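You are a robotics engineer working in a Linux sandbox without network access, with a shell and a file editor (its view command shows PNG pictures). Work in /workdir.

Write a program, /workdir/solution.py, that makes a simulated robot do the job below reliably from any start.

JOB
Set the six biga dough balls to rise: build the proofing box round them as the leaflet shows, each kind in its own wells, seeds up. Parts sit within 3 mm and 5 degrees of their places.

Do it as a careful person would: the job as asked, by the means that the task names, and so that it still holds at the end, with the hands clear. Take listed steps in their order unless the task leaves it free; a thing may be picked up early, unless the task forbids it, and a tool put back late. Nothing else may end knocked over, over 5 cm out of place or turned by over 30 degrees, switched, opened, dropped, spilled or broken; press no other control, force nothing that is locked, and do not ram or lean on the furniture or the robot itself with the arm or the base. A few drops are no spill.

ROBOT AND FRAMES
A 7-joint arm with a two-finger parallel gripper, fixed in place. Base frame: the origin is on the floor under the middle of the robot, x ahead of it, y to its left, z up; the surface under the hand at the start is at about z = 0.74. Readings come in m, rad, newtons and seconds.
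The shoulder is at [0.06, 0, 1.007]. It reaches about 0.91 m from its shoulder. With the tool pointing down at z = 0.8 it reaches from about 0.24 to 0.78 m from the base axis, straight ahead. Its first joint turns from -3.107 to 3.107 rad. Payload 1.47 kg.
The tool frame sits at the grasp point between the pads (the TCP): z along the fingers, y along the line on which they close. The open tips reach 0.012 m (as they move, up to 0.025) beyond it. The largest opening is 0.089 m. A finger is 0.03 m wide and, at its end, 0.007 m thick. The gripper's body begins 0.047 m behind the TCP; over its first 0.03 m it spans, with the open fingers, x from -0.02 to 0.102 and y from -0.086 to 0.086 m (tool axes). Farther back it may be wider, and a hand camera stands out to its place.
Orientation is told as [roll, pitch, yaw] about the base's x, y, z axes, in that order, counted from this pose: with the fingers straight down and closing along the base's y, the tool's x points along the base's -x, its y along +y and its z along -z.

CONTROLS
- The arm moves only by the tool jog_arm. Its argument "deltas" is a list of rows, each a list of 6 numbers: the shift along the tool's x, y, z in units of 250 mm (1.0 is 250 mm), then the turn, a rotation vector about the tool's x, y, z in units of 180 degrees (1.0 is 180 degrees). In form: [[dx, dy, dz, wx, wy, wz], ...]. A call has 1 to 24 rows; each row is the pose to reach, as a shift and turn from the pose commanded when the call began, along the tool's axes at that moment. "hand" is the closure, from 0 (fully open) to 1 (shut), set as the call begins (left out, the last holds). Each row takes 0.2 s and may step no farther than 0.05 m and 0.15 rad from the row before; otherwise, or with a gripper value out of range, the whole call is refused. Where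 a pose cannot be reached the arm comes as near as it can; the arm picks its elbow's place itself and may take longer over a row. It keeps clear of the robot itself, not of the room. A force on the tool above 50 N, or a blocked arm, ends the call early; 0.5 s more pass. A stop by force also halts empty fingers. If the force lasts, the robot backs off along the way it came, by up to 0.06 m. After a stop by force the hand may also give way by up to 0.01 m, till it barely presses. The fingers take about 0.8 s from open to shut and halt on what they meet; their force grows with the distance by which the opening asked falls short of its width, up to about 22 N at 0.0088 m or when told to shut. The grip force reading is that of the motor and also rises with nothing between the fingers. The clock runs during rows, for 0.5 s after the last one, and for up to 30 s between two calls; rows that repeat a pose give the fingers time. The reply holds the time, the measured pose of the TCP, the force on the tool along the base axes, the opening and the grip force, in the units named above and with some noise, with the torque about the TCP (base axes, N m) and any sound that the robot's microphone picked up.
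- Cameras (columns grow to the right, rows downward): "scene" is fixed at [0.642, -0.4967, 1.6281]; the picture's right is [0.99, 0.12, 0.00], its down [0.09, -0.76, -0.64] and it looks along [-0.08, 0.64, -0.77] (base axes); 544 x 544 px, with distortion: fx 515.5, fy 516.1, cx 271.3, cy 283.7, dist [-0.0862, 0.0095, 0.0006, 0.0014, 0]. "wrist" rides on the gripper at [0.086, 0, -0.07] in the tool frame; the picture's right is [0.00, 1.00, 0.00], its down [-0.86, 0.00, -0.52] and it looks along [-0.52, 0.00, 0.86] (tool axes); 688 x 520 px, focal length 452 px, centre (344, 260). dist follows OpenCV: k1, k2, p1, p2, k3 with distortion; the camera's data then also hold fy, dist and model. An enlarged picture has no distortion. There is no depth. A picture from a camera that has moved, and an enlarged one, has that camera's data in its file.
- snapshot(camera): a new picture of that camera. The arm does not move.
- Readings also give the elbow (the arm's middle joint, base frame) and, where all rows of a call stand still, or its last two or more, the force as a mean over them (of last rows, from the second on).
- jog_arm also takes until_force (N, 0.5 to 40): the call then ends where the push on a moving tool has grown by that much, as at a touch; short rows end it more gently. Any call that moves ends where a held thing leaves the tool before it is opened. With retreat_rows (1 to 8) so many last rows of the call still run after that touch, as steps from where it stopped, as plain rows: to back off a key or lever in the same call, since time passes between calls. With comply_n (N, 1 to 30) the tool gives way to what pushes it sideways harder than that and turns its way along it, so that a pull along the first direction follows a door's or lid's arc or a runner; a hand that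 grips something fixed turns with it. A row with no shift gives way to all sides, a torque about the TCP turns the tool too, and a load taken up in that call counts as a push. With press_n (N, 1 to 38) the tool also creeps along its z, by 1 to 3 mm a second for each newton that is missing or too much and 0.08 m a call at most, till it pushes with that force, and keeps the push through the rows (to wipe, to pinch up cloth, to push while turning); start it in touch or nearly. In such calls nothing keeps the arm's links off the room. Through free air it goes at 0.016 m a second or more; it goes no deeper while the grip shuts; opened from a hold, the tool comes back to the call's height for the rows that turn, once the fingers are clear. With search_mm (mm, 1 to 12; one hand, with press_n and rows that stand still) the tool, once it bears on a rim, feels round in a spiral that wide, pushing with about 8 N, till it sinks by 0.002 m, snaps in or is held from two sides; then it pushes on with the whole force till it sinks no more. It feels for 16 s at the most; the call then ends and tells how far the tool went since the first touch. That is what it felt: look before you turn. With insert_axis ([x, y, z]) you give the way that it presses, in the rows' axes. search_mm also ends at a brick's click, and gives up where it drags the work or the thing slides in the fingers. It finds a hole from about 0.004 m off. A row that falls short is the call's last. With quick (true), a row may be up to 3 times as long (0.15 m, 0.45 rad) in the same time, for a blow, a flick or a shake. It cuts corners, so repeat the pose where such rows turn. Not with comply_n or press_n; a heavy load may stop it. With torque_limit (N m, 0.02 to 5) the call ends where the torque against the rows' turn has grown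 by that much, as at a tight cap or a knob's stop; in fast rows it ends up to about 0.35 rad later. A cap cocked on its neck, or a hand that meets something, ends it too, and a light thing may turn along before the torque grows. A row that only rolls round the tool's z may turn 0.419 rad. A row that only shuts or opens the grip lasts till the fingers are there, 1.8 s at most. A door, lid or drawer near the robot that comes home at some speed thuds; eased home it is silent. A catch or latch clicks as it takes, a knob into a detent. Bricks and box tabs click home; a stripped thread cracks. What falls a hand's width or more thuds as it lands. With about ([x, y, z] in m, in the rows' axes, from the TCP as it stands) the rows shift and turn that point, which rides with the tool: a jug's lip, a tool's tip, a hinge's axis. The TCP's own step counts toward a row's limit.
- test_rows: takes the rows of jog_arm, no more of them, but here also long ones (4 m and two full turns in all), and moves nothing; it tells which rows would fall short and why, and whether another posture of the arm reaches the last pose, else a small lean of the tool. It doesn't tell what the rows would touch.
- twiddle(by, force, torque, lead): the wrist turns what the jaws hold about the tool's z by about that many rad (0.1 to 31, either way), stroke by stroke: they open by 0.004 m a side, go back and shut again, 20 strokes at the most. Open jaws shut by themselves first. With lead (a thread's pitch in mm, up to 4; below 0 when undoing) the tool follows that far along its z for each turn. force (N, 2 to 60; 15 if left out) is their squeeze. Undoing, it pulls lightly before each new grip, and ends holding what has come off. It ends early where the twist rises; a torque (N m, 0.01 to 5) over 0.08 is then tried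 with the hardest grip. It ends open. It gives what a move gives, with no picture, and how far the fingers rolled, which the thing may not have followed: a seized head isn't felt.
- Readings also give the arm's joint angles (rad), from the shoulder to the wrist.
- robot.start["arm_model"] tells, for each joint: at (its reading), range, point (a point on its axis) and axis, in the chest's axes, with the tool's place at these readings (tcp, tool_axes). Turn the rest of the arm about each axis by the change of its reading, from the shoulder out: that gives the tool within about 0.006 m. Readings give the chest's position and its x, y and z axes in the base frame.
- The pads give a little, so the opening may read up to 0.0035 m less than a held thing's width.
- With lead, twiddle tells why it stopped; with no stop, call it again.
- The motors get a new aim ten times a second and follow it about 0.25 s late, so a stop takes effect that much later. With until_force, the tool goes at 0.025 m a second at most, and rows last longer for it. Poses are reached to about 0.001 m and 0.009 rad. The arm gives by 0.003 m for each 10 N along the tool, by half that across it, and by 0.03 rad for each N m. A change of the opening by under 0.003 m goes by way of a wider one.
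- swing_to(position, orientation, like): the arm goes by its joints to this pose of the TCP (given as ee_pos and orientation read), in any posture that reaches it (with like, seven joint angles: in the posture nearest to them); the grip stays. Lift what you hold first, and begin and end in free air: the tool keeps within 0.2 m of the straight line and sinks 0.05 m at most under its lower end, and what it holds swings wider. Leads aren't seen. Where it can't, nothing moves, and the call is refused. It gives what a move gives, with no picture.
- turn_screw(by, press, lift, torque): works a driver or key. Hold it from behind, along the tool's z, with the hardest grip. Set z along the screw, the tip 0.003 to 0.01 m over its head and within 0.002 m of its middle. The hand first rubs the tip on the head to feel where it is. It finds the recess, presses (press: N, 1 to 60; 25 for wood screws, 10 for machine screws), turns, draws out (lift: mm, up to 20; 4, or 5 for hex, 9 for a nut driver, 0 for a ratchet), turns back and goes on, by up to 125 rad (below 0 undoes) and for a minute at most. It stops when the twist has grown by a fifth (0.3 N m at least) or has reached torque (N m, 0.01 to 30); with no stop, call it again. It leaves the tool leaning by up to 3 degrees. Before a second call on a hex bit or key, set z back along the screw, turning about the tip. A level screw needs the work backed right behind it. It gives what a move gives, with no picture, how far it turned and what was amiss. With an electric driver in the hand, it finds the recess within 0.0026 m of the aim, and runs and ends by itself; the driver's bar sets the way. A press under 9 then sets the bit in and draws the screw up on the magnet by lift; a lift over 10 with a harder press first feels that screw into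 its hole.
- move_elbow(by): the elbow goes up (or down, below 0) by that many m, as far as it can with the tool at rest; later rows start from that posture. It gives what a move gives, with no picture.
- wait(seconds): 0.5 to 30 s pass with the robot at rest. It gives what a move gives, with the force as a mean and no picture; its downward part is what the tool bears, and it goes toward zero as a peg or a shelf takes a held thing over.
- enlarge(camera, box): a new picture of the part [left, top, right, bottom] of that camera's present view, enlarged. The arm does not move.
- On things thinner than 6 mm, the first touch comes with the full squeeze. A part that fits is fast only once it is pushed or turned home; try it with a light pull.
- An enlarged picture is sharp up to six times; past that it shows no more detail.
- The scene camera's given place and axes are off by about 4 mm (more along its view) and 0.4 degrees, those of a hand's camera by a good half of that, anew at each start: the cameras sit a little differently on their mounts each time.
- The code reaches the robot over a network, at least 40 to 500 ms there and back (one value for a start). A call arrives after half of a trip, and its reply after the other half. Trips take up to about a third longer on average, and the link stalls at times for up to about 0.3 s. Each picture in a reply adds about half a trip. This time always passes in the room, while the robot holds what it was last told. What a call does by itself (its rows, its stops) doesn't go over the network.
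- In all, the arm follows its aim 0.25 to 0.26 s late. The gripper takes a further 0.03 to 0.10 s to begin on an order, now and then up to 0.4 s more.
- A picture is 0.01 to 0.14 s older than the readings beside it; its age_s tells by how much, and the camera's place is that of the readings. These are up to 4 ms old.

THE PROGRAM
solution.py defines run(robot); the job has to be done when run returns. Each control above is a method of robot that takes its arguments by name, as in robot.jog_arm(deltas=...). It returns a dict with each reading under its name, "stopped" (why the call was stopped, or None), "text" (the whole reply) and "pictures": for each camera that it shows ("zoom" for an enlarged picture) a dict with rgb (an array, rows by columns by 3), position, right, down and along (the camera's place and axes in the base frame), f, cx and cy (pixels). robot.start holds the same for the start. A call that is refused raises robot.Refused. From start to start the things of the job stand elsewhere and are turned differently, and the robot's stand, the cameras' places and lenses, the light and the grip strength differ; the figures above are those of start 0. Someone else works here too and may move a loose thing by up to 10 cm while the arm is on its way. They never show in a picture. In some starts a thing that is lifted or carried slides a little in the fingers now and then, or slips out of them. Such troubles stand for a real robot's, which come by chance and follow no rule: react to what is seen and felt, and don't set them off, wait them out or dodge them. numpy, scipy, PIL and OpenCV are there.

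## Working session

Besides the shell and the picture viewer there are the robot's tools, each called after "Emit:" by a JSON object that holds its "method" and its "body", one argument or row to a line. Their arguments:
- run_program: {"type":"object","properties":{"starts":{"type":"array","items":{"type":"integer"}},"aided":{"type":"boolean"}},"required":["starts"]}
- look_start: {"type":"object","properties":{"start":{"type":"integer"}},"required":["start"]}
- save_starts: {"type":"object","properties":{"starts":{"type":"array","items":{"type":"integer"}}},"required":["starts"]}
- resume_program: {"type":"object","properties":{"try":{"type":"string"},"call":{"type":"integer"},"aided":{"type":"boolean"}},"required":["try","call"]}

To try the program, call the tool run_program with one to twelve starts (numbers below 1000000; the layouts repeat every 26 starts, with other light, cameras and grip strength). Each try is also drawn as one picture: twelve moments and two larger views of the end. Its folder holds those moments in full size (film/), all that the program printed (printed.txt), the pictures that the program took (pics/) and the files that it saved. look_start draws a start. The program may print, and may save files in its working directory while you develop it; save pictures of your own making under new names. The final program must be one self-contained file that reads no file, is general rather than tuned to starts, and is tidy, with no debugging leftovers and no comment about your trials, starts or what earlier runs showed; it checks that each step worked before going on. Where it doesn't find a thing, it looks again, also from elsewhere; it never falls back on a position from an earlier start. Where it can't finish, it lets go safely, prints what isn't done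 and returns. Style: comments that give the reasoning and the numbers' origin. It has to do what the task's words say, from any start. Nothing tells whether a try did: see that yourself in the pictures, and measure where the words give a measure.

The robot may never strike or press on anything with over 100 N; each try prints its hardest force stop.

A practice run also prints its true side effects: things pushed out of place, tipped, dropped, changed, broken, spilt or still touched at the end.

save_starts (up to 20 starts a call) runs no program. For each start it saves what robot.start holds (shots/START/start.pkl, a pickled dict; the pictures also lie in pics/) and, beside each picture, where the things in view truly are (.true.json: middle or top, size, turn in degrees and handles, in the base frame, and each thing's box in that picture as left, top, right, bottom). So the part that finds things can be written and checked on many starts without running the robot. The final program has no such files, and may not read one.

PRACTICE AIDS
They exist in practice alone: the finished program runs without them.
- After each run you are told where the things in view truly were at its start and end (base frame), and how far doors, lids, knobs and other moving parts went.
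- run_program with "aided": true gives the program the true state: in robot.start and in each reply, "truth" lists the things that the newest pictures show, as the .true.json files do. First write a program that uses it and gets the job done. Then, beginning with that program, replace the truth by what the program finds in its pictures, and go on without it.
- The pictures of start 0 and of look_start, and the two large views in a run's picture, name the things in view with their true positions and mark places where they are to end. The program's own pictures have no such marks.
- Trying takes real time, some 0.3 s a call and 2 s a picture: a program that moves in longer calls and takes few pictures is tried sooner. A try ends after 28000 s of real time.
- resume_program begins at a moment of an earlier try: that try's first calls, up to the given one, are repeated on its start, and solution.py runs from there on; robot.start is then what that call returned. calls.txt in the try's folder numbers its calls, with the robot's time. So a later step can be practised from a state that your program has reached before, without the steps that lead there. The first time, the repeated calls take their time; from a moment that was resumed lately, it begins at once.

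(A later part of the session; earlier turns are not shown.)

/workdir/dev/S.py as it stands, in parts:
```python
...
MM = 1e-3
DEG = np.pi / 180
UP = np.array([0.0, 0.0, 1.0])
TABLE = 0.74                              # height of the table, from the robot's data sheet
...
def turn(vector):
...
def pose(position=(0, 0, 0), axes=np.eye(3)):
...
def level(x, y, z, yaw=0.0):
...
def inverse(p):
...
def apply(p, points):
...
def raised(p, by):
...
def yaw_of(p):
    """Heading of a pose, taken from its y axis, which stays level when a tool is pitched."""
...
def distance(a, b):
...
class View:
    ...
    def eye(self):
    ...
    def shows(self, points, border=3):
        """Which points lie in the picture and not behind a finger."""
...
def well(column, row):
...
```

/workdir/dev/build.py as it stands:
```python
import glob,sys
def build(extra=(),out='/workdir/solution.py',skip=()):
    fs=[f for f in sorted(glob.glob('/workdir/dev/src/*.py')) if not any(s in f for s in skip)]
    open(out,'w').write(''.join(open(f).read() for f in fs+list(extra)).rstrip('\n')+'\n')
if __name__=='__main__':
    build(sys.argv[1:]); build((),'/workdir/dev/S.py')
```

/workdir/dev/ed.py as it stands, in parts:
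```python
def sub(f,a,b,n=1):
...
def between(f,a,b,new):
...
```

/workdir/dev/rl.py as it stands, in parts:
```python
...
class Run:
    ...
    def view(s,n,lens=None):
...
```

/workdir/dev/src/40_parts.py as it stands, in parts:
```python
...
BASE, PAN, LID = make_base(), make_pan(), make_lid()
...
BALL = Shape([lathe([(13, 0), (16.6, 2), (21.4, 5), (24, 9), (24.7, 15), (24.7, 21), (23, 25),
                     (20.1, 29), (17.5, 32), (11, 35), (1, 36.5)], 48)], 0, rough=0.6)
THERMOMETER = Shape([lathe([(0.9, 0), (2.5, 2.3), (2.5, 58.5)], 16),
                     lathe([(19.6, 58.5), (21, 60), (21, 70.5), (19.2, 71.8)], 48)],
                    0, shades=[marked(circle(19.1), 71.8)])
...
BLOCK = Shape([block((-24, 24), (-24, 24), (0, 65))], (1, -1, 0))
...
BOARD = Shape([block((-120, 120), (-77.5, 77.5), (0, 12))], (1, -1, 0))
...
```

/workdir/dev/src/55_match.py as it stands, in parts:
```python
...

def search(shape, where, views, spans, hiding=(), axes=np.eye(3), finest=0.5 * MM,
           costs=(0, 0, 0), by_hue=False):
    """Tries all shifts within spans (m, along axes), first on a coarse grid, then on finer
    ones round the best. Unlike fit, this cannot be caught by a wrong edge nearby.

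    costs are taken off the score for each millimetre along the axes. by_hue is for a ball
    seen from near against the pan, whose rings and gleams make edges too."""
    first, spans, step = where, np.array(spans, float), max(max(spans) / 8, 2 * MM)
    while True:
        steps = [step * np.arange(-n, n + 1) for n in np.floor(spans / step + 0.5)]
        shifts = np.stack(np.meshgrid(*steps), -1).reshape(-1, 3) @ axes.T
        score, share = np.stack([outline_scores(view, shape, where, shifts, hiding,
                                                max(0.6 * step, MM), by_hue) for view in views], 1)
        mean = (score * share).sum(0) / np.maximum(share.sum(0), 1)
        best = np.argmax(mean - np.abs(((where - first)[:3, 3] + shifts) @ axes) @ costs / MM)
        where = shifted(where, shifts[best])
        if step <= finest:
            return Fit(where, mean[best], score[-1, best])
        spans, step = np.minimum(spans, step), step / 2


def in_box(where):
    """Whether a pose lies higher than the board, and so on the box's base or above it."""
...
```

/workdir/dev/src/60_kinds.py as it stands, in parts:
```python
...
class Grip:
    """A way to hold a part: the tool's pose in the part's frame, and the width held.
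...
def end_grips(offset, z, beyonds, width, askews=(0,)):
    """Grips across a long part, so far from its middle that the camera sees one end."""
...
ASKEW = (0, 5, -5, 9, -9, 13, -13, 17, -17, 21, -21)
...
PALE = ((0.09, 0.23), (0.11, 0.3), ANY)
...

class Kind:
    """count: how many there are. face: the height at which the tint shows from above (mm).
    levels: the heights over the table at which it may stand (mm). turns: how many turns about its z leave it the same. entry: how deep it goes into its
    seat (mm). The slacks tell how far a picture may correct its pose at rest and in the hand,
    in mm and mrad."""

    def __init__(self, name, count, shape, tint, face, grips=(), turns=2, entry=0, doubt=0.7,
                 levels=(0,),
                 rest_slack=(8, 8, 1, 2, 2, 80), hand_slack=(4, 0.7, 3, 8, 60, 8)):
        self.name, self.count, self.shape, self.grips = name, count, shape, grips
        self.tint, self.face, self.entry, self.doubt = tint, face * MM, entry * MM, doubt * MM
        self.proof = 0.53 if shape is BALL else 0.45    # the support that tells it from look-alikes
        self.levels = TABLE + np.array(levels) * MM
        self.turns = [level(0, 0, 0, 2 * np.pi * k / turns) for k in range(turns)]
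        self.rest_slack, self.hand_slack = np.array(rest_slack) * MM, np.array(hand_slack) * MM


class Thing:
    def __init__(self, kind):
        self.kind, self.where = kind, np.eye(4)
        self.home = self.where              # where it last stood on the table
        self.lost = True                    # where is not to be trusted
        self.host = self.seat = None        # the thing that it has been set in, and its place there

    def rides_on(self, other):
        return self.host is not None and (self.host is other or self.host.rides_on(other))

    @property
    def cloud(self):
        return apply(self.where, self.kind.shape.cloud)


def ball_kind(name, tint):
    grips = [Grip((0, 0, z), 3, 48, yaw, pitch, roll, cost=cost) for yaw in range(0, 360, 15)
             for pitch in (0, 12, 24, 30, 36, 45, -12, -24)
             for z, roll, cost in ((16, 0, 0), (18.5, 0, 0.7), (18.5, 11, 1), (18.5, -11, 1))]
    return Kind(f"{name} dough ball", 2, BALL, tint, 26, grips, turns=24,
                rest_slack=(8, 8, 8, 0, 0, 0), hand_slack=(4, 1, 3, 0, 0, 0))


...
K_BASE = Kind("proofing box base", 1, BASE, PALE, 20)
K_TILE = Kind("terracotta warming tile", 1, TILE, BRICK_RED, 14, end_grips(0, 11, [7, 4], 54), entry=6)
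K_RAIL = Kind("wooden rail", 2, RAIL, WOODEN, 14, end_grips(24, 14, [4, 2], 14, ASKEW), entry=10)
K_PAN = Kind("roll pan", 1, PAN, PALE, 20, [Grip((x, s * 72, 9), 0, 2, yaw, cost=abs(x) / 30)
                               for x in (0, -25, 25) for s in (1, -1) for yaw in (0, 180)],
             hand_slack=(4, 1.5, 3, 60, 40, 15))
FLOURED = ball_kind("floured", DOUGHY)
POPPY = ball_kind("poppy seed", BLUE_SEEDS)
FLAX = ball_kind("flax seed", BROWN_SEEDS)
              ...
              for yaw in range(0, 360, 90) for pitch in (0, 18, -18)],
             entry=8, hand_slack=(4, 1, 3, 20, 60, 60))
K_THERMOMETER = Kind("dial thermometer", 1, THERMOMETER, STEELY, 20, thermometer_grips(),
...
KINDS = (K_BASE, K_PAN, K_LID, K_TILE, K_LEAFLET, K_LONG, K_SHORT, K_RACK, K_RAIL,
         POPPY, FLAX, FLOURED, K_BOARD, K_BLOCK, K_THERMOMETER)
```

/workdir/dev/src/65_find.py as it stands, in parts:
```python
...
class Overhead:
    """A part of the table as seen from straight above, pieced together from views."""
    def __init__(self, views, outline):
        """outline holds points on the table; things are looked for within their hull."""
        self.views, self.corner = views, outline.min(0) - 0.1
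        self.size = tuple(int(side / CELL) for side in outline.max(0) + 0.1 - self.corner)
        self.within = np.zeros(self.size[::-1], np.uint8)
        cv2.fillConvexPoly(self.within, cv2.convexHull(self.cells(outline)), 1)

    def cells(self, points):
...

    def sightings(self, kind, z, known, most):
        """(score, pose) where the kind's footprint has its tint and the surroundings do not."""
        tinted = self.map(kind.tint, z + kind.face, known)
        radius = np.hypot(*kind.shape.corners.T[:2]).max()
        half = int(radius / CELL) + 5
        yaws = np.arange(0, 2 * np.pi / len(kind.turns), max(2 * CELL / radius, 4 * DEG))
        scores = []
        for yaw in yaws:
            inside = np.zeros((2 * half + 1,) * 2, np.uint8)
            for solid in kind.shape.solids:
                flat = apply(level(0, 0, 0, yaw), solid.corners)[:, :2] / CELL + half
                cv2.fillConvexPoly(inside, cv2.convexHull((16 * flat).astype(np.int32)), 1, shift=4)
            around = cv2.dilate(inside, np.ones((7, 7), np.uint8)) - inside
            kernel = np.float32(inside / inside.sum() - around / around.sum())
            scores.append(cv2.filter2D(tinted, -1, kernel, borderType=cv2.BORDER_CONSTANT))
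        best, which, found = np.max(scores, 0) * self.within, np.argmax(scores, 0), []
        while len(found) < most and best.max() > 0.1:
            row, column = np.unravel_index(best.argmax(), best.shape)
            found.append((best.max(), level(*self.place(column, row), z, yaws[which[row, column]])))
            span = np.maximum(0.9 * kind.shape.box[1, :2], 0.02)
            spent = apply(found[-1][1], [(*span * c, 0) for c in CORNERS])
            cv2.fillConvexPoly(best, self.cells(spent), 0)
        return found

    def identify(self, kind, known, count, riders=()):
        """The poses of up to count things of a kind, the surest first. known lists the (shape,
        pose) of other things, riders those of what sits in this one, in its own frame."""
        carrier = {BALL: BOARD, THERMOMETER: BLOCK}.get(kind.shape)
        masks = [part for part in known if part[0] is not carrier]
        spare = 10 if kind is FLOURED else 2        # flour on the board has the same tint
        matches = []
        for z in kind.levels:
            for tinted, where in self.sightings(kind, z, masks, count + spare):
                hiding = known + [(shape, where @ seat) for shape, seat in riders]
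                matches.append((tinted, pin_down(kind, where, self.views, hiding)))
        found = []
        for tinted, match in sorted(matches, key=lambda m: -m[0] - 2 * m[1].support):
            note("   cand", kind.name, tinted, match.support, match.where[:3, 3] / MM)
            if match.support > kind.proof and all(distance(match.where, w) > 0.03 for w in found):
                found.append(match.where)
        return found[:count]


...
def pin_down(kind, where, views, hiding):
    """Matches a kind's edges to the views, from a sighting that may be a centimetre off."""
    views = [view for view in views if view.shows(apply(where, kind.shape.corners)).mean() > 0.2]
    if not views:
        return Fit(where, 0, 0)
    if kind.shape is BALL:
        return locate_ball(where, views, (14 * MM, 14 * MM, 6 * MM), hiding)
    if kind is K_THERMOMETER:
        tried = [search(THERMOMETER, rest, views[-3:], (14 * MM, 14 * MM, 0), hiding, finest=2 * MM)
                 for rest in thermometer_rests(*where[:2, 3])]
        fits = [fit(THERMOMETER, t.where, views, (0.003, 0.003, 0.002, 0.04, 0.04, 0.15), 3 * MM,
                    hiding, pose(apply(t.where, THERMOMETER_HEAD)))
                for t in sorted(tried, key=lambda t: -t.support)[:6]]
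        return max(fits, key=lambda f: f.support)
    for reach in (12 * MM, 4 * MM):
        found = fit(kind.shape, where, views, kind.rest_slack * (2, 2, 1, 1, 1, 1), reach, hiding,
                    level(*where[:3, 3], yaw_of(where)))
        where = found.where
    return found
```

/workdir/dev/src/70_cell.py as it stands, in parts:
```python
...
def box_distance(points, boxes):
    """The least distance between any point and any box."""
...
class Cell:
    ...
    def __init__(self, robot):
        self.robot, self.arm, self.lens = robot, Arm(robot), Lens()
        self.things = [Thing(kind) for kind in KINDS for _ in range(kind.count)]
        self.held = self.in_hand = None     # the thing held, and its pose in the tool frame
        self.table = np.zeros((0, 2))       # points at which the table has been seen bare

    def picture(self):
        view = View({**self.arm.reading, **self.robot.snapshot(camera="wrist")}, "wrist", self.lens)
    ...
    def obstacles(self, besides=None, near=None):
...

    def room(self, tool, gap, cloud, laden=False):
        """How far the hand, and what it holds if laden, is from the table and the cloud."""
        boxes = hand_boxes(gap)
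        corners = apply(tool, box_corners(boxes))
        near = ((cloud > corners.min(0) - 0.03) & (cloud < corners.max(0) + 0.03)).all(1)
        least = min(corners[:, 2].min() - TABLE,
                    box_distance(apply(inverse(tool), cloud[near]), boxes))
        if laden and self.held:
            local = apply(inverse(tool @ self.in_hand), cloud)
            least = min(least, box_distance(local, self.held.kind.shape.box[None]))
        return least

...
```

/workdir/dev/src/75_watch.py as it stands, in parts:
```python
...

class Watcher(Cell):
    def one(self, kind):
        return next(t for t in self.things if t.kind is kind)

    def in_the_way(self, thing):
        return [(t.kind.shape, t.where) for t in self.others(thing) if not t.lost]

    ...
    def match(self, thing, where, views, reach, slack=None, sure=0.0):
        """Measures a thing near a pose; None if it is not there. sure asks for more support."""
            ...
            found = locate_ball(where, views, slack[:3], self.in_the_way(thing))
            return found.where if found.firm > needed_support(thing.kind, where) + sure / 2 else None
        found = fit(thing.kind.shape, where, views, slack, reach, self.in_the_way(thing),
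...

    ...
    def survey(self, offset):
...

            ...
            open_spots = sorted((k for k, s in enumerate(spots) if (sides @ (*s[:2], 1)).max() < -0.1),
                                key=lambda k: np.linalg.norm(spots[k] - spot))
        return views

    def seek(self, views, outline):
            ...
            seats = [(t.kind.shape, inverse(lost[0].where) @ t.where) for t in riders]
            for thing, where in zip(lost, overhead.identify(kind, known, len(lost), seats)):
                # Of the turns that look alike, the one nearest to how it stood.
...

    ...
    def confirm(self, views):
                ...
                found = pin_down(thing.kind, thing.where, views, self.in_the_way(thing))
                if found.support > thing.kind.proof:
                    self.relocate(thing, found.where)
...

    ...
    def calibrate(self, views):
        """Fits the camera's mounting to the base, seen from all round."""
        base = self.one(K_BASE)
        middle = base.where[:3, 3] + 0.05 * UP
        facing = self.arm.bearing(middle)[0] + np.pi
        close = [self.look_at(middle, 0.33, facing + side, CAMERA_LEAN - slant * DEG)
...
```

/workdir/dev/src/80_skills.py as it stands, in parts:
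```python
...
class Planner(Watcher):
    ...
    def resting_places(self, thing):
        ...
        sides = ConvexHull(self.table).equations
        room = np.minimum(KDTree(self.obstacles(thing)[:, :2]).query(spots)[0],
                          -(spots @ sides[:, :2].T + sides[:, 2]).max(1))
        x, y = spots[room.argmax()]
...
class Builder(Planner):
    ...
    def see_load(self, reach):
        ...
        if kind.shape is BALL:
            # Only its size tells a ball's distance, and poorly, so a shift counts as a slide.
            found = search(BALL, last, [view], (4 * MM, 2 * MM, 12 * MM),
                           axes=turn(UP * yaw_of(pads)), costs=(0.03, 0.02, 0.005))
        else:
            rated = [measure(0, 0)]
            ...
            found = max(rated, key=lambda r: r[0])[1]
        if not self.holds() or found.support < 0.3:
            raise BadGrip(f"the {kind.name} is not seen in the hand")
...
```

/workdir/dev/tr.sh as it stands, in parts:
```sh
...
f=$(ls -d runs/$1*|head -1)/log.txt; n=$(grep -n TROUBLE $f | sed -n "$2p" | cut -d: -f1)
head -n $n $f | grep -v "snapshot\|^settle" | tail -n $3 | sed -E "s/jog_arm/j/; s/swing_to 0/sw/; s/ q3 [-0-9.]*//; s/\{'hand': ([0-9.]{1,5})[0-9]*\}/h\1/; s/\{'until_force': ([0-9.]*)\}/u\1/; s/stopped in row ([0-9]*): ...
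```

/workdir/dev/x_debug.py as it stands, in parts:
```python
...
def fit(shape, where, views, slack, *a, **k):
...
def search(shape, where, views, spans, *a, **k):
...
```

View /workdir/v/a.png

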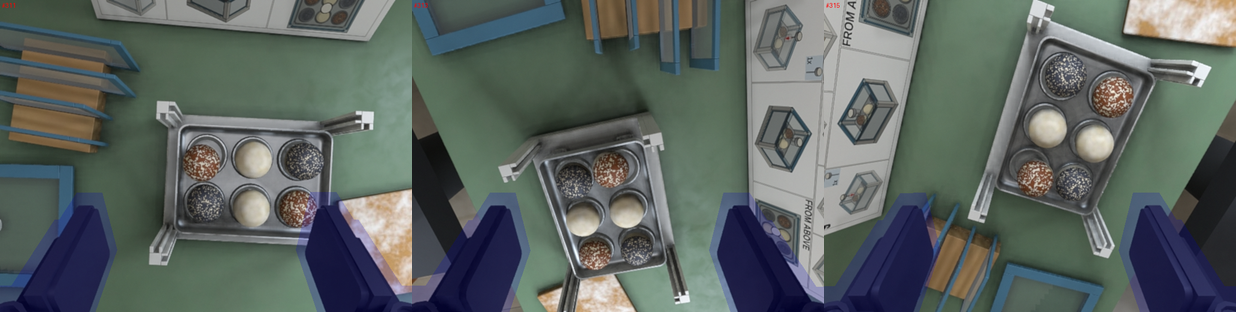

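```bash
cd /workdir; grep -E "^=====|TROUBLE" runs/023_start44/log.txt runs/022_start44/log.txt | cut -c1-130; grep snapshot runs/023_start44/log.txt | awk -F'[# ]' '$2>110 && $2<130{printf $2" "}'; python3 dev/rl.py 023_start44 3 .6 115 117 124 126 128 2>&1 | tail -1
```

```text
runs/023_start44/log.txt:===== 10 long side pane after call 22
runs/023_start44/log.txt:TROUBLE the long side pane is not where it was
runs/023_start44/log.txt:===== 11 long side pane after call 68
runs/023_start44/log.txt:TROUBLE the long side pane is not where it was
runs/023_start44/log.txt:===== 12 short side pane after call 103
runs/023_start44/log.txt:TROUBLE a move ended early (stopped in row 6: the held thing left the tool; the commanded pose is now the
runs/023_start44/log.txt:===== 13 short side pane after call 188
runs/023_start44/log.txt:TROUBLE there is no way to take the short side pane
runs/023_start44/log.txt:TROUBLE there is no way to take the short side pane
runs/023_start44/log.txt:TROUBLE there is no way to take the short side pane
runs/023_start44/log.txt:TROUBLE there is no way to take the short side pane
runs/023_start44/log.txt:TROUBLE there is no way to take the short side pane
runs/023_start44/log.txt:TROUBLE there is no way to take the short side pane
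runs/022_start44/log.txt:===== 10 long side pane after call 22
runs/022_start44/log.txt:TROUBLE the long side pane is not where it was
runs/022_start44/log.txt:TROUBLE the long side pane is not where it was
runs/022_start44/log.txt:===== 11 long side pane after call 114
runs/022_start44/log.txt:TROUBLE there is no way to take the long side pane
runs/022_start44/log.txt:TROUBLE there is no way to take the long side pane
runs/022_start44/log.txt:TROUBLE there is no way to take the long side pane
runs/022_start44/log.txt:TROUBLE there is no way to take the long side pane
runs/022_start44/log.txt:TROUBLE there is no way to take the long side pane
runs/022_start44/log.txt:TROUBLE there is no way to take the long side pane
115 117 124 126 128 
```

View /workdir/v/a.png

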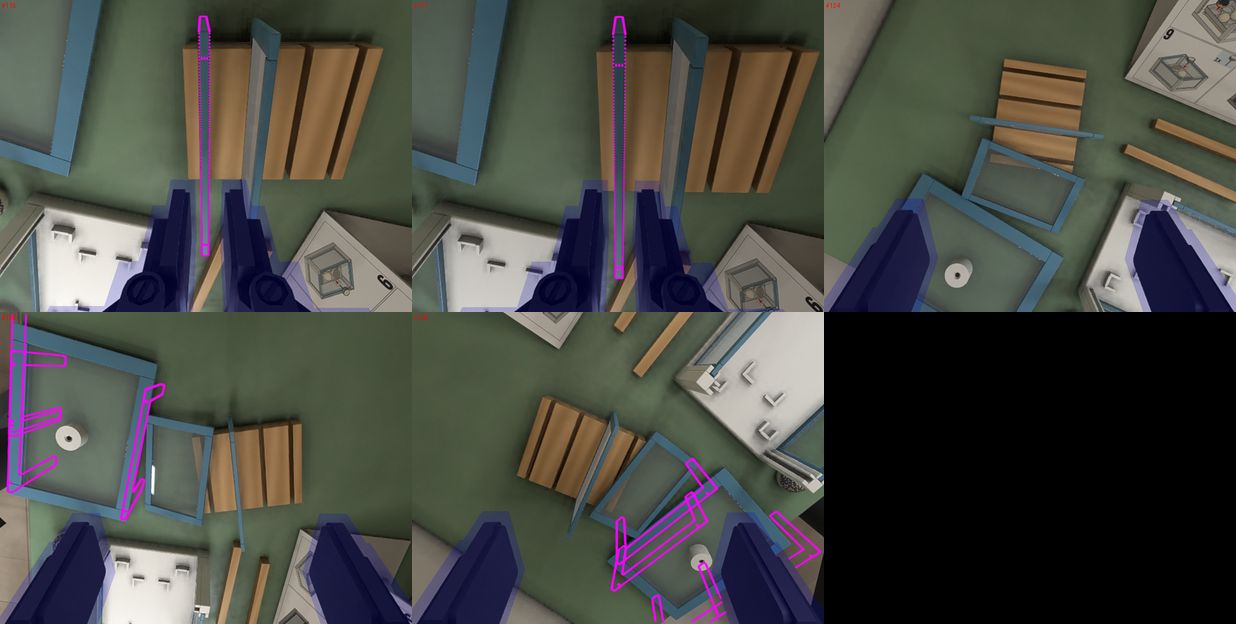

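```bash
cd /workdir; for f in runs/02[0-6]*/log.txt runs/01[0-5]*/log.txt; do awk -v f=$f '/hand/ && /gap/ { match($0,/gap [0-9.]+\/[0-9]+N/); s=substr($0,RSTART,RLENGTH); split(s,a,"/"); if (a[2]+0>6 && !h) {printf "%s", (n++?"":f" ") "."; h=1} else if (a[2]+0<=6) h=0 } /left the tool/ && /^#/ {printf "X"; h=0} END{if(n) print ""}' $f; done | sed 's/runs.//; s/.log.txt//'
```

```text
020_start26 ..
020_start49 .....
022_start26 ..
022_start44 ...
023_start26 .....
023_start33 .........
023_start44 .....X..
023_start49 ........
024_start52 ...X..X
024_start53 ....
024_start54 ..
024_start56 ..
024_start58 .X....X
024_start60 ....
025_start52 ......X.
025_start53 ..........X
025_start54 ............
025_start56 ..........
025_start58 ...........X
025_start60 ..............
026_start53 ...........X
026_start55 ........................
026_start57 ........
026_start59 ...................
010_start0 .....
012_start0 .
013_start0 ....
014_start0 ...XXX.X.X
015_start0 ....
```

```bash
cd /workdir; python3 dev/build.py dev/x_debug.py dev/x_run.py; cat > dev/t51.py <<'EOF'
from t32 import *
out={}
for d in sorted(glob.glob('runs/026*')):
    r=Run(d)
    for e in r.log:
        if e[0]!='ballview': continue
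        v=r.view(e[1]); pan=e[4]
        B=[np.array(t['centre'])-(0,0,.018) for t in v.truth if 'ball' in t['name']]
        for c,w in itertools.product((-1,0,1),(-1,1)):
            g=pan@well(c,w); t=[t for t in v.truth if 'ball' in t['name'] and np.linalg.norm(np.array(t['centre'])-(0,0,.018)-g[:3,3])<.01]
            if v.shows(apply(g,BALL.corners)).mean()<.9: continue
            hid=[(BALL,pose(b)) for b in B if np.linalg.norm(b-g[:3,3])>.02]+[(PAN,pan)]
            f=S.search(BALL,g,[v],(8*MM,8*MM,0),hid,by_hue=True)
            out.setdefault(t[0]['name'][:5] if t else 'empty',[]).append(f.support)
for k,a in out.items(): print(k,len(a),np.percentile(a,[0,10,50,90,100]))
EOF
python3 dev/t51.py
```

```text
empty 19 [0.17 0.18 0.2  0.23 0.24]
flour 14 [0.7  0.72 0.77 0.82 0.83]
poppy 7 [0.36 0.39 0.42 0.44 0.44]
flax  5 [0.84 0.84 0.85 0.86 0.86]
```

```bash
cd /workdir/dev; cat > /tmp/e1.py <<'EOF'
from ed import *
between('60_kinds.py','class Kind:','class Thing','''class Kind:
    """What is known of a kind of thing; lengths are given in mm.

    count   how many there are
    face    the height at which its tint shows from above
    turns   how many turns about its z leave it the same
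    entry   how deep it goes into its seat
    doubt   how far a picture may misjudge its distance when it is held
    levels  the heights over the table at which it may stand
    floor   the height at which it comes to lie if it falls into the box
    The slacks tell how far a picture may correct its pose at rest and in the hand (mm, mrad)."""

    def __init__(self, name, count, shape, tint, face, grips=(), turns=2, entry=0, doubt=0.7,
                 levels=(0,), floor=None, rest_slack=(8, 8, 1, 2, 2, 80),
                 hand_slack=(4, 0.7, 3, 8, 60, 8)):
        self.name, self.count, self.shape, self.grips = name, count, shape, grips
        self.tint, self.face, self.entry, self.doubt = tint, face * MM, entry * MM, doubt * MM
        self.levels, self.floor = TABLE + np.array(levels) * MM, floor and TABLE + floor * MM
        self.turns = [level(0, 0, 0, 2 * np.pi * k / turns) for k in range(turns)]
        self.rest_slack, self.hand_slack = np.array(rest_slack) * MM, np.array(hand_slack) * MM

    def proof(self, where):
        """The support that tells it from look-alikes. Poppy seeds are much like the pan in hue."""
        return 0.45 if self.shape is not BALL else 0.29 if in_box(where) else 0.53


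''')
sub('60_kinds.py','''grips, turns=24,
                rest_slack=(8, 8, 8, 0, 0, 0), hand_slack=(4, 1, 3, 0, 0, 0))''','''grips, turns=24, levels=(6,), floor=48,
                rest_slack=(8, 8, 8, 0, 0, 0))''')
sub('60_kinds.py','''for z, roll, cost in ((16, 0, 0), (18.5, 0, 0.7), (18.5, 11, 1), (18.5, -11, 1))]''',
'''for z, roll, cost in ((12, 0, 0), (16, 0, 0.3), (18.5, 0, 1), (18.5, 11, 1.3), (18.5, -11, 1.3))]''')
sub('60_kinds.py','end_grips(0, 11, [7, 4], 54), entry=6)','end_grips(0, 11, [7, 4], 54),\n              entry=6, floor=22)')
sub('60_kinds.py','end_grips(24, 14, [4, 2], 14, ASKEW), entry=10)','end_grips(24, 14, [4, 2], 14, ASKEW),\n              entry=10, floor=24)')
between('60_kinds.py','K_PAN = ','FLOURED =','''K_PAN = Kind("roll pan", 1, PAN, PALE, 20,
             [Grip((x, s * 72, 9), 0, 2, yaw, cost=abs(x) / 30)
              for x in (0, -25, 25) for s in (1, -1) for yaw in (0, 180)],
             floor=40, hand_slack=(4, 1.5, 3, 60, 40, 15))
''')
sub('60_kinds.py','entry=8, hand_slack','entry=8, floor=116, hand_slack')
sub('75_watch.py','needed_support(thing.kind, where) + sure / 2','0.95 * thing.kind.proof(where) + sure / 3')
sub('75_watch.py','if found.support > thing.kind.proof:','if found.support > thing.kind.proof(found.where):')
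sub('65_find.py','match.support > kind.proof and all(distance(match.where, w) > 0.03 for w in found):','match.support > kind.proof(match.where) \\\n                    and all(distance(match.where, w) > 0.03 for w in found):')
sub('65_find.py','''    def sightings(self, kind, z, known, most):
        """(score, pose) where the kind's footprint has its tint and the surroundings do not."""''','''    def sightings(self, kind, z, known, most, within):
        """(score, pose) where the kind's footprint has its tint and the surroundings do not."""''')
sub('65_find.py','np.max(scores, 0) * self.within','np.max(scores, 0) * within')
sub('65_find.py','''        self.within = np.zeros(self.size[::-1], np.uint8)
        cv2.fillConvexPoly(self.within, cv2.convexHull(self.cells(outline)), 1)
''','''        self.within = self.region(outline)

    def region(self, outline):
        mask = np.zeros(self.size[::-1], np.uint8)
        return cv2.fillConvexPoly(mask, cv2.convexHull(self.cells(outline)), 1)
''')
between('65_find.py','    def identify(','        found = []\n        for tinted, match','''    def identify(self, kind, known, count, riders=(), box=None):
        """The poses of up to count things of a kind, the surest first.

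        known lists the (shape, pose) of other things, riders those of what sits in this one,
        in its own frame. With box, the base's pose, it is also looked for in the box."""
        carrier = {BALL: BOARD, THERMOMETER: BLOCK}.get(kind.shape)
        areas = [(z, self.within, [p for p in known if p[0] is not carrier]) for z in kind.levels]
        if box is not None and kind.floor:
            areas.append((kind.floor, self.region(apply(box, BASE.corners)),
                          [p for p in known if p[0] is kind.shape]))
        spare = 10 if kind is FLOURED else 2        # flour and steel have the same tint
        matches = []
        for z, within, masks in areas:
            for tinted, where in self.sightings(kind, z, masks, count + spare, within):
                hiding = known + [(shape, where @ seat) for shape, seat in riders]
                matches.append((tinted, pin_down(kind, where, self.views, hiding)))
''')
between('65_find.py','    for reach in (12 * MM, 4 * MM):',None,'''    # What has fallen into the box may lie across its ridges.
    slack = kind.rest_slack * (2, 2, 1, 1, 1, 1) + in_box(where) * np.array([0, 0, 5, 100, 100, 0]) * MM
    for reach in (12 * MM, 8 * MM, 4 * MM)[::1 if in_box(where) else 2]:
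        found = fit(kind.shape, where, views, slack, reach, hiding, level(*where[:3, 3], yaw_of(where)))
        where = found.where
    return found


''')
sub('75_watch.py','''            for thing, where in zip(lost, overhead.identify(kind, known, len(lost), seats)):''','''            base = self.one(K_BASE)
            box = base.where if not base.lost and distance(lost[0].where, base.where) < 0.25 else None
            for thing, where in zip(lost, overhead.identify(kind, known, len(lost), seats, box)):''')
# walls
sub('70_cell.py','''        self.table = np.zeros((0, 2))       # points at which the table has been seen bare
''','''        self.table = np.zeros((0, 2))       # points at which the table has been seen bare
        self.walls = np.zeros((0, 3))       # each row times (x, y, 1) is the distance from one
''')
sub('70_cell.py','''        """How far the hand, and what it holds if laden, is from the table and the cloud."""''','''        """How far the hand, and what it holds if laden, is from table, walls and cloud."""''')
sub('70_cell.py','''        least = min(corners[:, 2].min() - TABLE,
''','''        least = min(corners[:, 2].min() - TABLE, self.from_walls(corners).min(),
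''')
sub('70_cell.py','''            local = apply(inverse(tool @ self.in_hand), cloud)
            least = min(least, box_distance(local, self.held.kind.shape.box[None]))
''','''            shape, where = self.held.kind.shape, tool @ self.in_hand
            least = min(least, self.from_walls(apply(where, shape.corners)).min(),
                        box_distance(apply(inverse(where), cloud), shape.box[None]))
''')
sub('70_cell.py','''    def room(self''','''    def from_walls(self, points):
        return (points[:, :2] @ self.walls[:, :2].T + self.walls[:, 2]).min(1, initial=1.0)

    def room(self''')
sub('75_watch.py','''                                key=lambda k: np.linalg.norm(spots[k] - spot))
        return views''','''                                key=lambda k: np.linalg.norm(spots[k] - spot))
        self.walls = walls_behind(self.table, foot[:2])
        return views''')
sub('75_watch.py','class Watcher(Cell):','''def walls_behind(table, robot):
    """The table stands in a corner of the room: walls rise at its far side and its left end."""
    angle = cv2.minAreaRect(np.float32(table))[2] * DEG
    sides = [turn(UP * (angle + k * np.pi / 2))[:2, :2].T for k in range(4)]
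    far, left = max(sides, key=lambda s: s[0] @ (table.mean(0) - robot))
    return np.array([(*-side, (table @ side).max()) for side in (far, left)])


class Watcher(Cell):''')
sub('80_skills.py','''        room = np.minimum(KDTree(self.obstacles(thing)[:, :2]).query(spots)[0],
                          -(spots @ sides[:, :2].T + sides[:, 2]).max(1))''','''        room = np.min([KDTree(self.obstacles(thing)[:, :2]).query(spots)[0],
                       -(spots @ sides[:, :2].T + sides[:, 2]).max(1),
                       self.from_walls(spots) - 0.1], axis=0)       # the hand needs that much''')
between('80_skills.py','''            # Only its size tells a ball's''','''        else:
            rated''','''            # Only its size tells a ball's distance, and poorly, so a shift counts as a slide.
            found = search(BALL, raised(last, -4 * MM), [view], (0, 2 * MM, 6 * MM),
                           axes=turn(UP * yaw_of(pads)), by_hue=True)
''')
sub('80_skills.py','found.support < 0.3:','found.support < 0.28:')
sub('55_match.py','''def search(shape, where, views, spans, hiding=(), axes=np.eye(3), finest=0.5 * MM,
           costs=(0, 0, 0), by_hue=False):''','''def search(shape, where, views, spans, hiding=(), axes=np.eye(3), finest=0.5 * MM, by_hue=False):''')
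sub('55_match.py','''    costs are taken off the score for each millimetre along the axes. by_hue is for a ball
    seen from near against the pan, whose rings and gleams make edges too."""''','''    by_hue is for a ball seen against the pan, whose rings and gleams make edges too."""''')
sub('55_match.py','first, spans, step = where, np.array(spans, float)','spans, step = np.array(spans, float)')
sub('55_match.py','np.argmax(mean - np.abs(((where - first)[:3, 3] + shifts) @ axes) @ costs / MM)','np.argmax(mean)')
EOF
PYTHONPATH=. python3 /tmp/e1.py; cd ..; python3 dev/build.py dev/x_debug.py dev/x_run.py; cat > dev/t52.py <<'EOF'
from t32 import *
import time
r=Run('026_start53'); st=[e[1] for e in r.log if e[0]=='state'][-1]; r.lens.cast=st['cast']
names={k.name:k for k in KINDS}; S.note=lambda *a:print(*a)
vs=[r.view(n) for n in (311,313,315)]
T=[t for t in vs[0].truth if 'ball' in t['name']]
things=[(names[k],w,h) for k,w,h,si,lost in st['things'] if not lost]
base=things[0][1]; tb=st['table'].astype(float)
for t in T:
    c=np.array(t['centre'])-(0,0,.018); kind=names[t['name']] if t['name'] in names else [k for k in KINDS if k.name[:4]==t['name'][:4] and k.shape is BALL][0]
    known=[(k.shape,w) for k,w,h in things if k.shape is not BALL]+[(BALL,pose(np.array(u['centre'])-(0,0,.018))) for u in T if u is not t]
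    print(t['name'],c/MM,t['tilt']); t0=time.time()
    o=Overhead(vs[:2],np.vstack([tb[np.hypot(*(tb-c[:2]).T)<.25]]))
    w=o.identify(kind,known,1,(),base); print('  ->',[(x[:3,3]-c)/MM for x in w],time.time()-t0)
EOF
python3 dev/t52.py | awk '/cand/{if(++n>3)next} !/cand/{n=0} 1'
```

```text
floured dough ball [505. -43. 784.] 0
   cand floured dough ball 0.45348006 0.711502099853989 [504.1  -41.99 785.  ]
   cand floured dough ball 0.49050254 0.4505514262126914 [ 427.6  -214.99  740.  ]
   cand floured dough ball 0.2804694 0.4582232513316748 [ 427.6  -214.99  740.  ]
  -> [array([-0.9 ,  1.01,  1.  ])] 6.626364707946777
floured dough ball [440. -43. 784.] 0
   cand floured dough ball 0.4403455 0.6972081350935446 [438.95 -41.94 784.5 ]
   cand floured dough ball 0.49292198 0.44911990175537375 [ 427.95 -214.94  740.  ]
   cand floured dough ball 0.45663866 0.4419906234741211 [240.45  96.56 752.  ]
  -> [array([-1.05,  1.06,  0.5 ])] 6.589754104614258
poppy seed dough ball [ 506. -111.  784.] 0
   cand poppy seed dough ball 0.5519502 0.3980140893458141 [ 504.6  -111.11  782.5 ]
   cand poppy seed dough ball 0.30007386 0.22550660769144693 [ 402.1  -154.11  785.  ]
   cand poppy seed dough ball 0.25124207 0.1683073361714681 [ 415.1  -131.11  782.5 ]
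  -> [array([-1.4 , -0.11, -1.5 ])] 1.5063529014587402
poppy seed dough ball [445.  19. 784.] 0
   cand poppy seed dough ball 0.6114078 0.35443988644699165 [442.95  19.   779.5 ]
   cand poppy seed dough ball 0.30099267 0.23140474955240886 [ 402.95 -152.5   787.  ]
   cand poppy seed dough ball 0.25110367 0.17129855155944826 [ 416.95 -127.5   787.  ]
  -> [array([-2.05,  0.  , -4.5 ])] 1.3831377029418945
flax seed dough ball [499.  26. 788.] 16
   cand flax seed dough ball 0.7976707 0.7257579514960281 [496.95  26.53 787.  ]
   cand flax seed dough ball 0.111742765 0.2827807828604457 [255.95 -10.97 744.  ]
   cand flax seed dough ball 0.24584788 0.06773372491200765 [265.95 -61.97 745.  ]
  -> [array([-2.05,  0.53, -1.  ])] 0.9468166828155518
flax seed dough ball [ 442. -105.  784.] 0
   cand flax seed dough ball 0.8219277 0.7668342088398181 [ 440.95 -104.99  784.5 ]
   cand flax seed dough ball 0.13811299 0.694857962708495 [ 440.45 -106.99  782.  ]
   cand flax seed dough ball 0.1878279 0.40531196594238283 [ 319.95 -229.49  740.  ]
  -> [array([-1.05,  0.01,  0.5 ])] 1.3075802326202393
```

```bash
cd /workdir; awk '/===== 15/{f=1} f' runs/026_start55/log.txt | grep -vE "  search|cand|snapshot|^settle" | awk '!/  fit THERMO/ || NF' | sed -E "s/jog_arm/j/; s/swing_to 0/sw/; s/ q3 [-0-9.]*//; s/\{'hand': ([0-9.]{1,5})[0-9]*\}/h\1/; s/\{'until_force': ([0-9.]*)\}/u\1/; s/stopped in row ([0-9]*): the force.*/TOUCH\1/; s/ F \[.*\] gap/ gap/; s/ +/ /g" | grep -vE "fit (BASE|PAN|LID|LONG|SHORT|RACK|BOARD|BLOCK|LEAF)" | awk '/fit THERM/{if($3==last){c++; if(c>1)next}else c=0; last=$3} 1' | cut -c1-150 | head -90
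```

```text
===== 15 dial thermometer after call 509
TROUBLE there is no way to take the dial thermometer
#510 1090.2 sw [396.8,-181.,1175.5] gap 88.9/0N 
#512 1092.2 sw [440.3,-42.8,1176.] gap 88.9/0N 
#514 1094.3 sw [429.,101.6,1175.6] gap 88.9/0N 
#516 1096.5 sw [364.8,231.1,1175.6] gap 88.9/0N 
#518 1099.9 sw [556.1,375.,1176.5] gap 88.9/0N 
#520 1103.1 sw [660.,166.5,1176.] gap 88.9/0N 
#522 1105.7 sw [677.9,-68.1,1176.1] gap 88.9/0N 
#524 1109.0 sw [609.3,-292.4,1175.2] gap 88.9/0N 
 fit THERMOMETER [523.] d [0.78,0.24,0.07] [2.17,-8.84,7.95] sup 0.39 0.13 at [941.02,-440.54,746.58] 0.46
 fit THERMOMETER [523.] d [0.7,-1.08,0.5] [-4.44,10.01,35.8] sup 0.25 0.23 at [875.06,-448.21,743.08] 17.05
LOST dial thermometer 0.4086
 fit THERMOMETER [511.,525.] d [-0.98,0.87,1.05] [13.71,0.81,-74.64] sup 0.77 0.51 at [455.51,-464.12,743.8] -79.28
 fit THERMOMETER [511.,525.] d [-0.03,-0.73,-0.44] [18.49,-1.07,-14.96] sup 0.48 0.37 at [460.91,-448.55,742.62] -90.86
 fit THERMOMETER [521.,523.] d [-0.27,-0.58,0.17] [-14.2,-12.08,-9.15] sup 0.28 0.36 at [954.51,104.49,746.69] -0.53
 fit THERMOMETER [521.,523.] d [0.3,-0.82,0.5] [0.49,-11.15,-0.38] sup 0.36 0.22 at [892.71,97.22,741.73] -0.02
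 fit THERMOMETER [523.] d [0.3,0.29,-0.02] [8.23,6.28,-0.94] sup 0.42 0.10 at [939.9,-439.18,746.49] -0.06
 fit THERMOMETER [523.] d [0.18,-0.49,0.12] [-8.89,38.13,-22.05] sup 0.33 0.33 at [873.41,-435.33,744.47] 13.74
 fit THERMOMETER [521.] d [0.41,-1.52,-0.52] [3.61,-6.41,31.36] sup 0.20 0.13 at [889.08,595.12,741.85] -148.20
 fit THERMOMETER [521.] d [0.83,0.76,0.42] [7.46,8.86,22.68] sup 0.21 0.06 at [817.97,603.61,743.05] -43.70
 fit THERMOMETER [515.,517.] d [-0.39,-2.,-0.14] [2.85,-4.12,-10.33] sup 0.23 0.27 at [183.84,189.7,741.46] 29.41
 fit THERMOMETER [515.,517.] d [0.13,-0.26,0.08] [-2.69,4.9,57.19] sup 0.25 0.26 at [181.33,202.3,742.33] 18.28
FOUND dial thermometer [455.51,-464.12,743.8] -168.9 72.78
#526 1141.4 j 1 h0.414 [608.2,-294.,1176.4] gap 52.1/0N 
#527 1145.6 sw [467.1,-527.6,923.9] gap 52.1/0N 
 fit THERMOMETER [528.] d [-0.6,1.21,0.25] [104.58,-44.38,21.23] sup 0.88 0.74 at [456.59,-463.3,744.05] -77.96
#529 1151.2 j 8 u4 [466.8,-522.6,818.5] gap 52.1/0N 
 fit THERMOMETER [528.,530.] d [0.09,0.21,-0.82] [68.67,12.87,22.8] sup 0.84 0.76 at [456.82,-463.36,743.23] -78.83
#531 1154.7 j 11 u4 [467.5,-524.1,777.1] gap 52.1/0N 
#532 1156.0 j 1 h0.752 [467.4,-524.1,777.2] gap 41.5/26N 
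#533 1157.8 j 5 [465.8,-523.8,809.1] gap 41.5/26N 
#534 1160.2 j 8 [466.4,-524.8,955.6] gap 41.5/26N 
 fit THERMOMETER [535.] d [-0.42,0.97,1.84] [1.68,54.2,-1.26] sup 0.99 0.98 at [456.56,-463.31,923.3] -80.12
#536 1166.3 j 20 [532.,-371.2,956.1] gap 41.5/26N 
#537 1170.7 j 18 [587.2,-240.7,956.8] gap 41.5/26N 
#538 1177.8 j 10 u4 [587.7,-241.3,802.2] gap 41.5/26N 
#539 1182.3 j 20 u3 [587.,-240.9,777.4] gap 41.5/26N TOUCH19
#540 1183.5 j 1 h0.481 [588.1,-241.6,777.6] gap 46.0/0N 
#541 1185.2 j 5 [583.6,-241.,817.6] gap 46.0/0N 
#542 1187.4 j 7 [578.7,-241.4,925.1] gap 46.0/0N 
TROUBLE the dial thermometer had to be laid down first
#543 1188.9 j 1 h0.0 [578.8,-241.3,925.4] gap 88.2/0N 
#544 1192.8 sw [492.2,-222.9,1058.1] gap 88.2/0N 
#546 1195.7 sw [575.3,-186.9,1052.1] gap 88.2/0N 
 fit THERMOMETER [545.,547.] d [2.14,-0.01,0.47] [0.,1.89,0.26] sup 0.06 1.00 at [756.26,-176.02,811.97] 0.02
 fit THERMOMETER [545.,547.] d [0.,0.,0.] [0.,0.,0.] sup 0.00 0.00 at [749.18,-125.21,761.] -75.00
 fit THERMOMETER [547.] d [1.53,0.41,-0.79] [-0.07,20.72,-6.55] sup 0.61 0.54 at [376.92,-296.,739.85] 179.62
 fit THERMOMETER [547.] d [0.72,-0.43,-0.05] [1.38,-4.31,-9.31] sup 0.49 0.47 at [374.66,-276.96,742.14] -165.53
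FOUND dial thermometer [526.88,-240.46,742.16] 1.357 72.76
#548 1214.5 j 1 h0.414 [575.2,-187.,1052.] gap 52.6/0N 
#549 1220.2 sw [626.4,-238.1,927.] gap 52.6/0N 
 fit THERMOMETER [550.] d [-0.16,0.65,-0.69] [18.62,3.61,0.32] sup 0.86 0.82 at [526.7,-239.81,741.47] 1.41
#551 1226.3 j 8 u4 [601.8,-237.6,812.5] gap 52.6/0N 
 fit THERMOMETER [550.,552.] d [-0.01,0.16,0.13] [-12.49,4.77,-10.] sup 0.69 0.54 at [526.69,-239.65,741.6] 0.52
#553 1229.8 j 11 u4 [591.8,-239.2,773.] gap 52.6/0N 
#554 1231.1 j 1 h0.752 [591.8,-239.2,773.3] gap 41.5/26N 
#555 1232.9 j 5 [591.5,-238.9,803.7] gap 41.5/26N 
#556 1235.6 j 9 [590.,-238.2,954.] gap 41.5/26N 
 fit THERMOMETER [557.] d [0.16,-0.11,-1.25] [13.9,20.41,-24.82] sup 0.83 0.82 at [524.7,-240.6,924.82] 2.30
 fit THERMOMETER [557.] d [0.16,-0.11,-1.25] [13.9,20.41,-24.82] sup 0.83 0.82 at [524.7,-240.6,924.82] 2.30
TROUBLE the dial thermometer cannot be set down as it is held
#558 1238.2 sw [589.9,-240.6,952.8] gap 41.5/26N 
#559 1245.4 j 10 u4 [588.2,-240.9,798.] gap 41.5/25N 
#560 1250.0 j 20 u3 [590.4,-241.1,773.5] gap 41.5/25N TOUCH19
#561 1251.2 j 1 h0.481 [590.4,-241.1,773.4] gap 46.1/0N 
#562 1252.9 j 5 [597.9,-242.4,813.6] gap 46.1/0N 
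#563 1255.1 j 7 [619.,-243.9,927.6] gap 46.1/0N 
#564 1256.5 j 1 h0.0 [619.1,-243.8,927.6] gap 88.2/0N 
#565 1260.7 sw [492.9,-224.3,1057.8] gap 88.2/0N 
#567 1263.6 sw [575.7,-187.2,1051.2] gap 88.2/0N 
 fit THERMOMETER [566.,568.] d [1.82,-0.02,0.4] [0.08,1.65,-0.94] sup 0.08 1.00 at [755.93,-176.03,811.9] -0.05
 fit THERMOMETER [566.,568.] d [0.,0.,0.] [0.,0.,0.] sup 0.00 0.00 at [749.18,-125.21,761.] -75.00
 fit THERMOMETER [568.] d [1.96,-0.69,-0.52] [1.5,9.88,86.37] sup 0.58 0.45 at [377.34,-293.34,740.79] -175.05
 fit THERMOMETER [568.] d [0.77,0.54,-0.47] [2.29,-5.61,47.54] sup 0.52 0.47 at [373.76,-270.59,741.81] -162.28
FOUND dial thermometer [525.67,-240.44,742.24] -0.8898 72.71
#569 1283.1 j 1 h0.414 [575.9,-187.3,1051.] gap 52.6/0N 
#570 1288.8 sw [624.8,-241.7,927.1] gap 52.6/0N 
 fit THERMOMETER [571.] d [-0.13,0.97,0.16] [7.91,-0.08,-3.] sup 0.85 0.82 at [525.55,-239.47,742.39] -1.06
#572 1294.9 j 8 u4 [598.8,-240.4,814.1] gap 52.6/0N 
 fit THERMOMETER [571.,573.] d [-0.,0.12,-0.23] [1.78,5.85,-4.54] sup 0.73 0.54 at [525.55,-239.35,742.16] -1.46
#574 1298.4 j 11 u4 [590.5,-240.5,773.3] gap 52.6/0N 
#575 1299.7 j 1 h0.752 [590.6,-240.5,773.6] gap 41.0/26N 
#576 1301.5 j 5 [590.4,-240.2,803.5] gap 41.0/26N 
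#577 1303.9 j 8 [591.1,-240.9,951.4] gap 41.0/26N 
 fit THERMOMETER [578.] d [0.18,0.84,-0.2] [9.96,25.95,-14.47] sup 0.84 0.83 at [525.29,-240.27,922.29] -0.47
TROUBLE the dial thermometer cannot be set down as it is held
#579 1305.9 sw [590.3,-240.6,953.6] gap 41.0/25N 
#580 1313.0 j 10 u4 [590.1,-239.2,799.4] gap 41.0/25N 
#581 1317.7 j 20 u3 [591.3,-240.3,773.7] gap 41.0/26N TOUCH19
```

```bash
cd /workdir; grep -E "cand dial|FOUND dial|LOST dial" runs/026_start55/log.txt | head -24 | cut -c1-90;  grep -E "cand dial|FOUND dial|LOST dial" runs/026_start53/log.txt | head -14 | cut -c1-90; python3 dev/rl.py 026_start55 3 .6 523 525 547 511 545 550
```

```text
   cand dial thermometer 0.42014256 0.5612 [933.66,-436.92,746.71]
   cand dial thermometer 0.4848012 0.3857 [372.45,365.23,811.93]
   cand dial thermometer 0.44761986 0.2951 [371.57,251.03,761.77]
   cand dial thermometer 0.4648341 0.2305 [897.76,589.52,760.76]
   cand dial thermometer 0.42074418 0.2174 [880.68,602.56,741.27]
   cand dial thermometer 0.42646462 0.1961 [431.74,434.45,811.46]
FOUND dial thermometer [933.66,-436.92,746.71] -0.2465 0.4143
LOST dial thermometer 0.4086
   cand dial thermometer 0.43190718 0.7698 [455.51,-464.12,743.8]
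   cand dial thermometer 0.43114552 0.4211 [939.9,-439.18,746.49]
   cand dial thermometer 0.30453125 0.4485 [908.05,11.23,763.49]
   cand dial thermometer 0.3079969 0.3573 [892.71,97.22,741.73]
   cand dial thermometer 0.39863506 0.2512 [179.64,246.29,741.94]
   cand dial thermometer 0.42363006 0.2383 [788.45,588.06,760.75]
FOUND dial thermometer [455.51,-464.12,743.8] -168.9 72.78
   cand dial thermometer 0.5108164 0.8468 [526.88,-240.46,742.16]
   cand dial thermometer 0.35015514 0.8468 [526.88,-240.46,742.16]
   cand dial thermometer 0.50046116 0.5682 [806.93,-168.11,742.]
   cand dial thermometer 0.32319134 0.6131 [376.92,-296.,739.85]
   cand dial thermometer 0.5410084 0.4457 [737.65,-171.87,745.85]
   cand dial thermometer 0.20394884 0.4 [338.87,-160.45,761.2]
FOUND dial thermometer [526.88,-240.46,742.16] 1.357 72.76
   cand dial thermometer 0.5106755 0.8787 [525.67,-240.44,742.24]
   cand dial thermometer 0.344363 0.8787 [525.67,-240.44,742.24]
   cand dial thermometer 0.4448366 0.7976 [627.35,-473.76,739.76]
   cand dial thermometer 0.40287775 0.5863 [326.5,-190.16,744.45]
   cand dial thermometer 0.54067826 0.4057 [387.7,348.07,812.49]
   cand dial thermometer 0.3865031 0.4352 [886.38,-129.11,764.15]
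   cand dial thermometer 0.43638805 0.3817 [394.4,240.43,756.29]
   cand dial thermometer 0.40945238 0.3085 [209.88,-601.68,761.01]
FOUND dial thermometer [627.35,-473.76,739.76] 14.98 71.72
LOST dial thermometer 0.3509
   cand dial thermometer 0.44729927 0.827 [629.74,-473.26,743.11]
   cand dial thermometer 0.4254517 0.4353 [891.62,-128.1,763.06]
   cand dial thermometer 0.43611822 0.4194 [385.91,353.27,812.]
   cand dial thermometer 0.4170151 0.3096 [210.27,-600.13,761.47]
   cand dial thermometer 0.40181163 0.3098 [396.21,243.91,743.53]
   cand dial thermometer 0.433121 0.2755 [177.63,-178.22,758.73]
```

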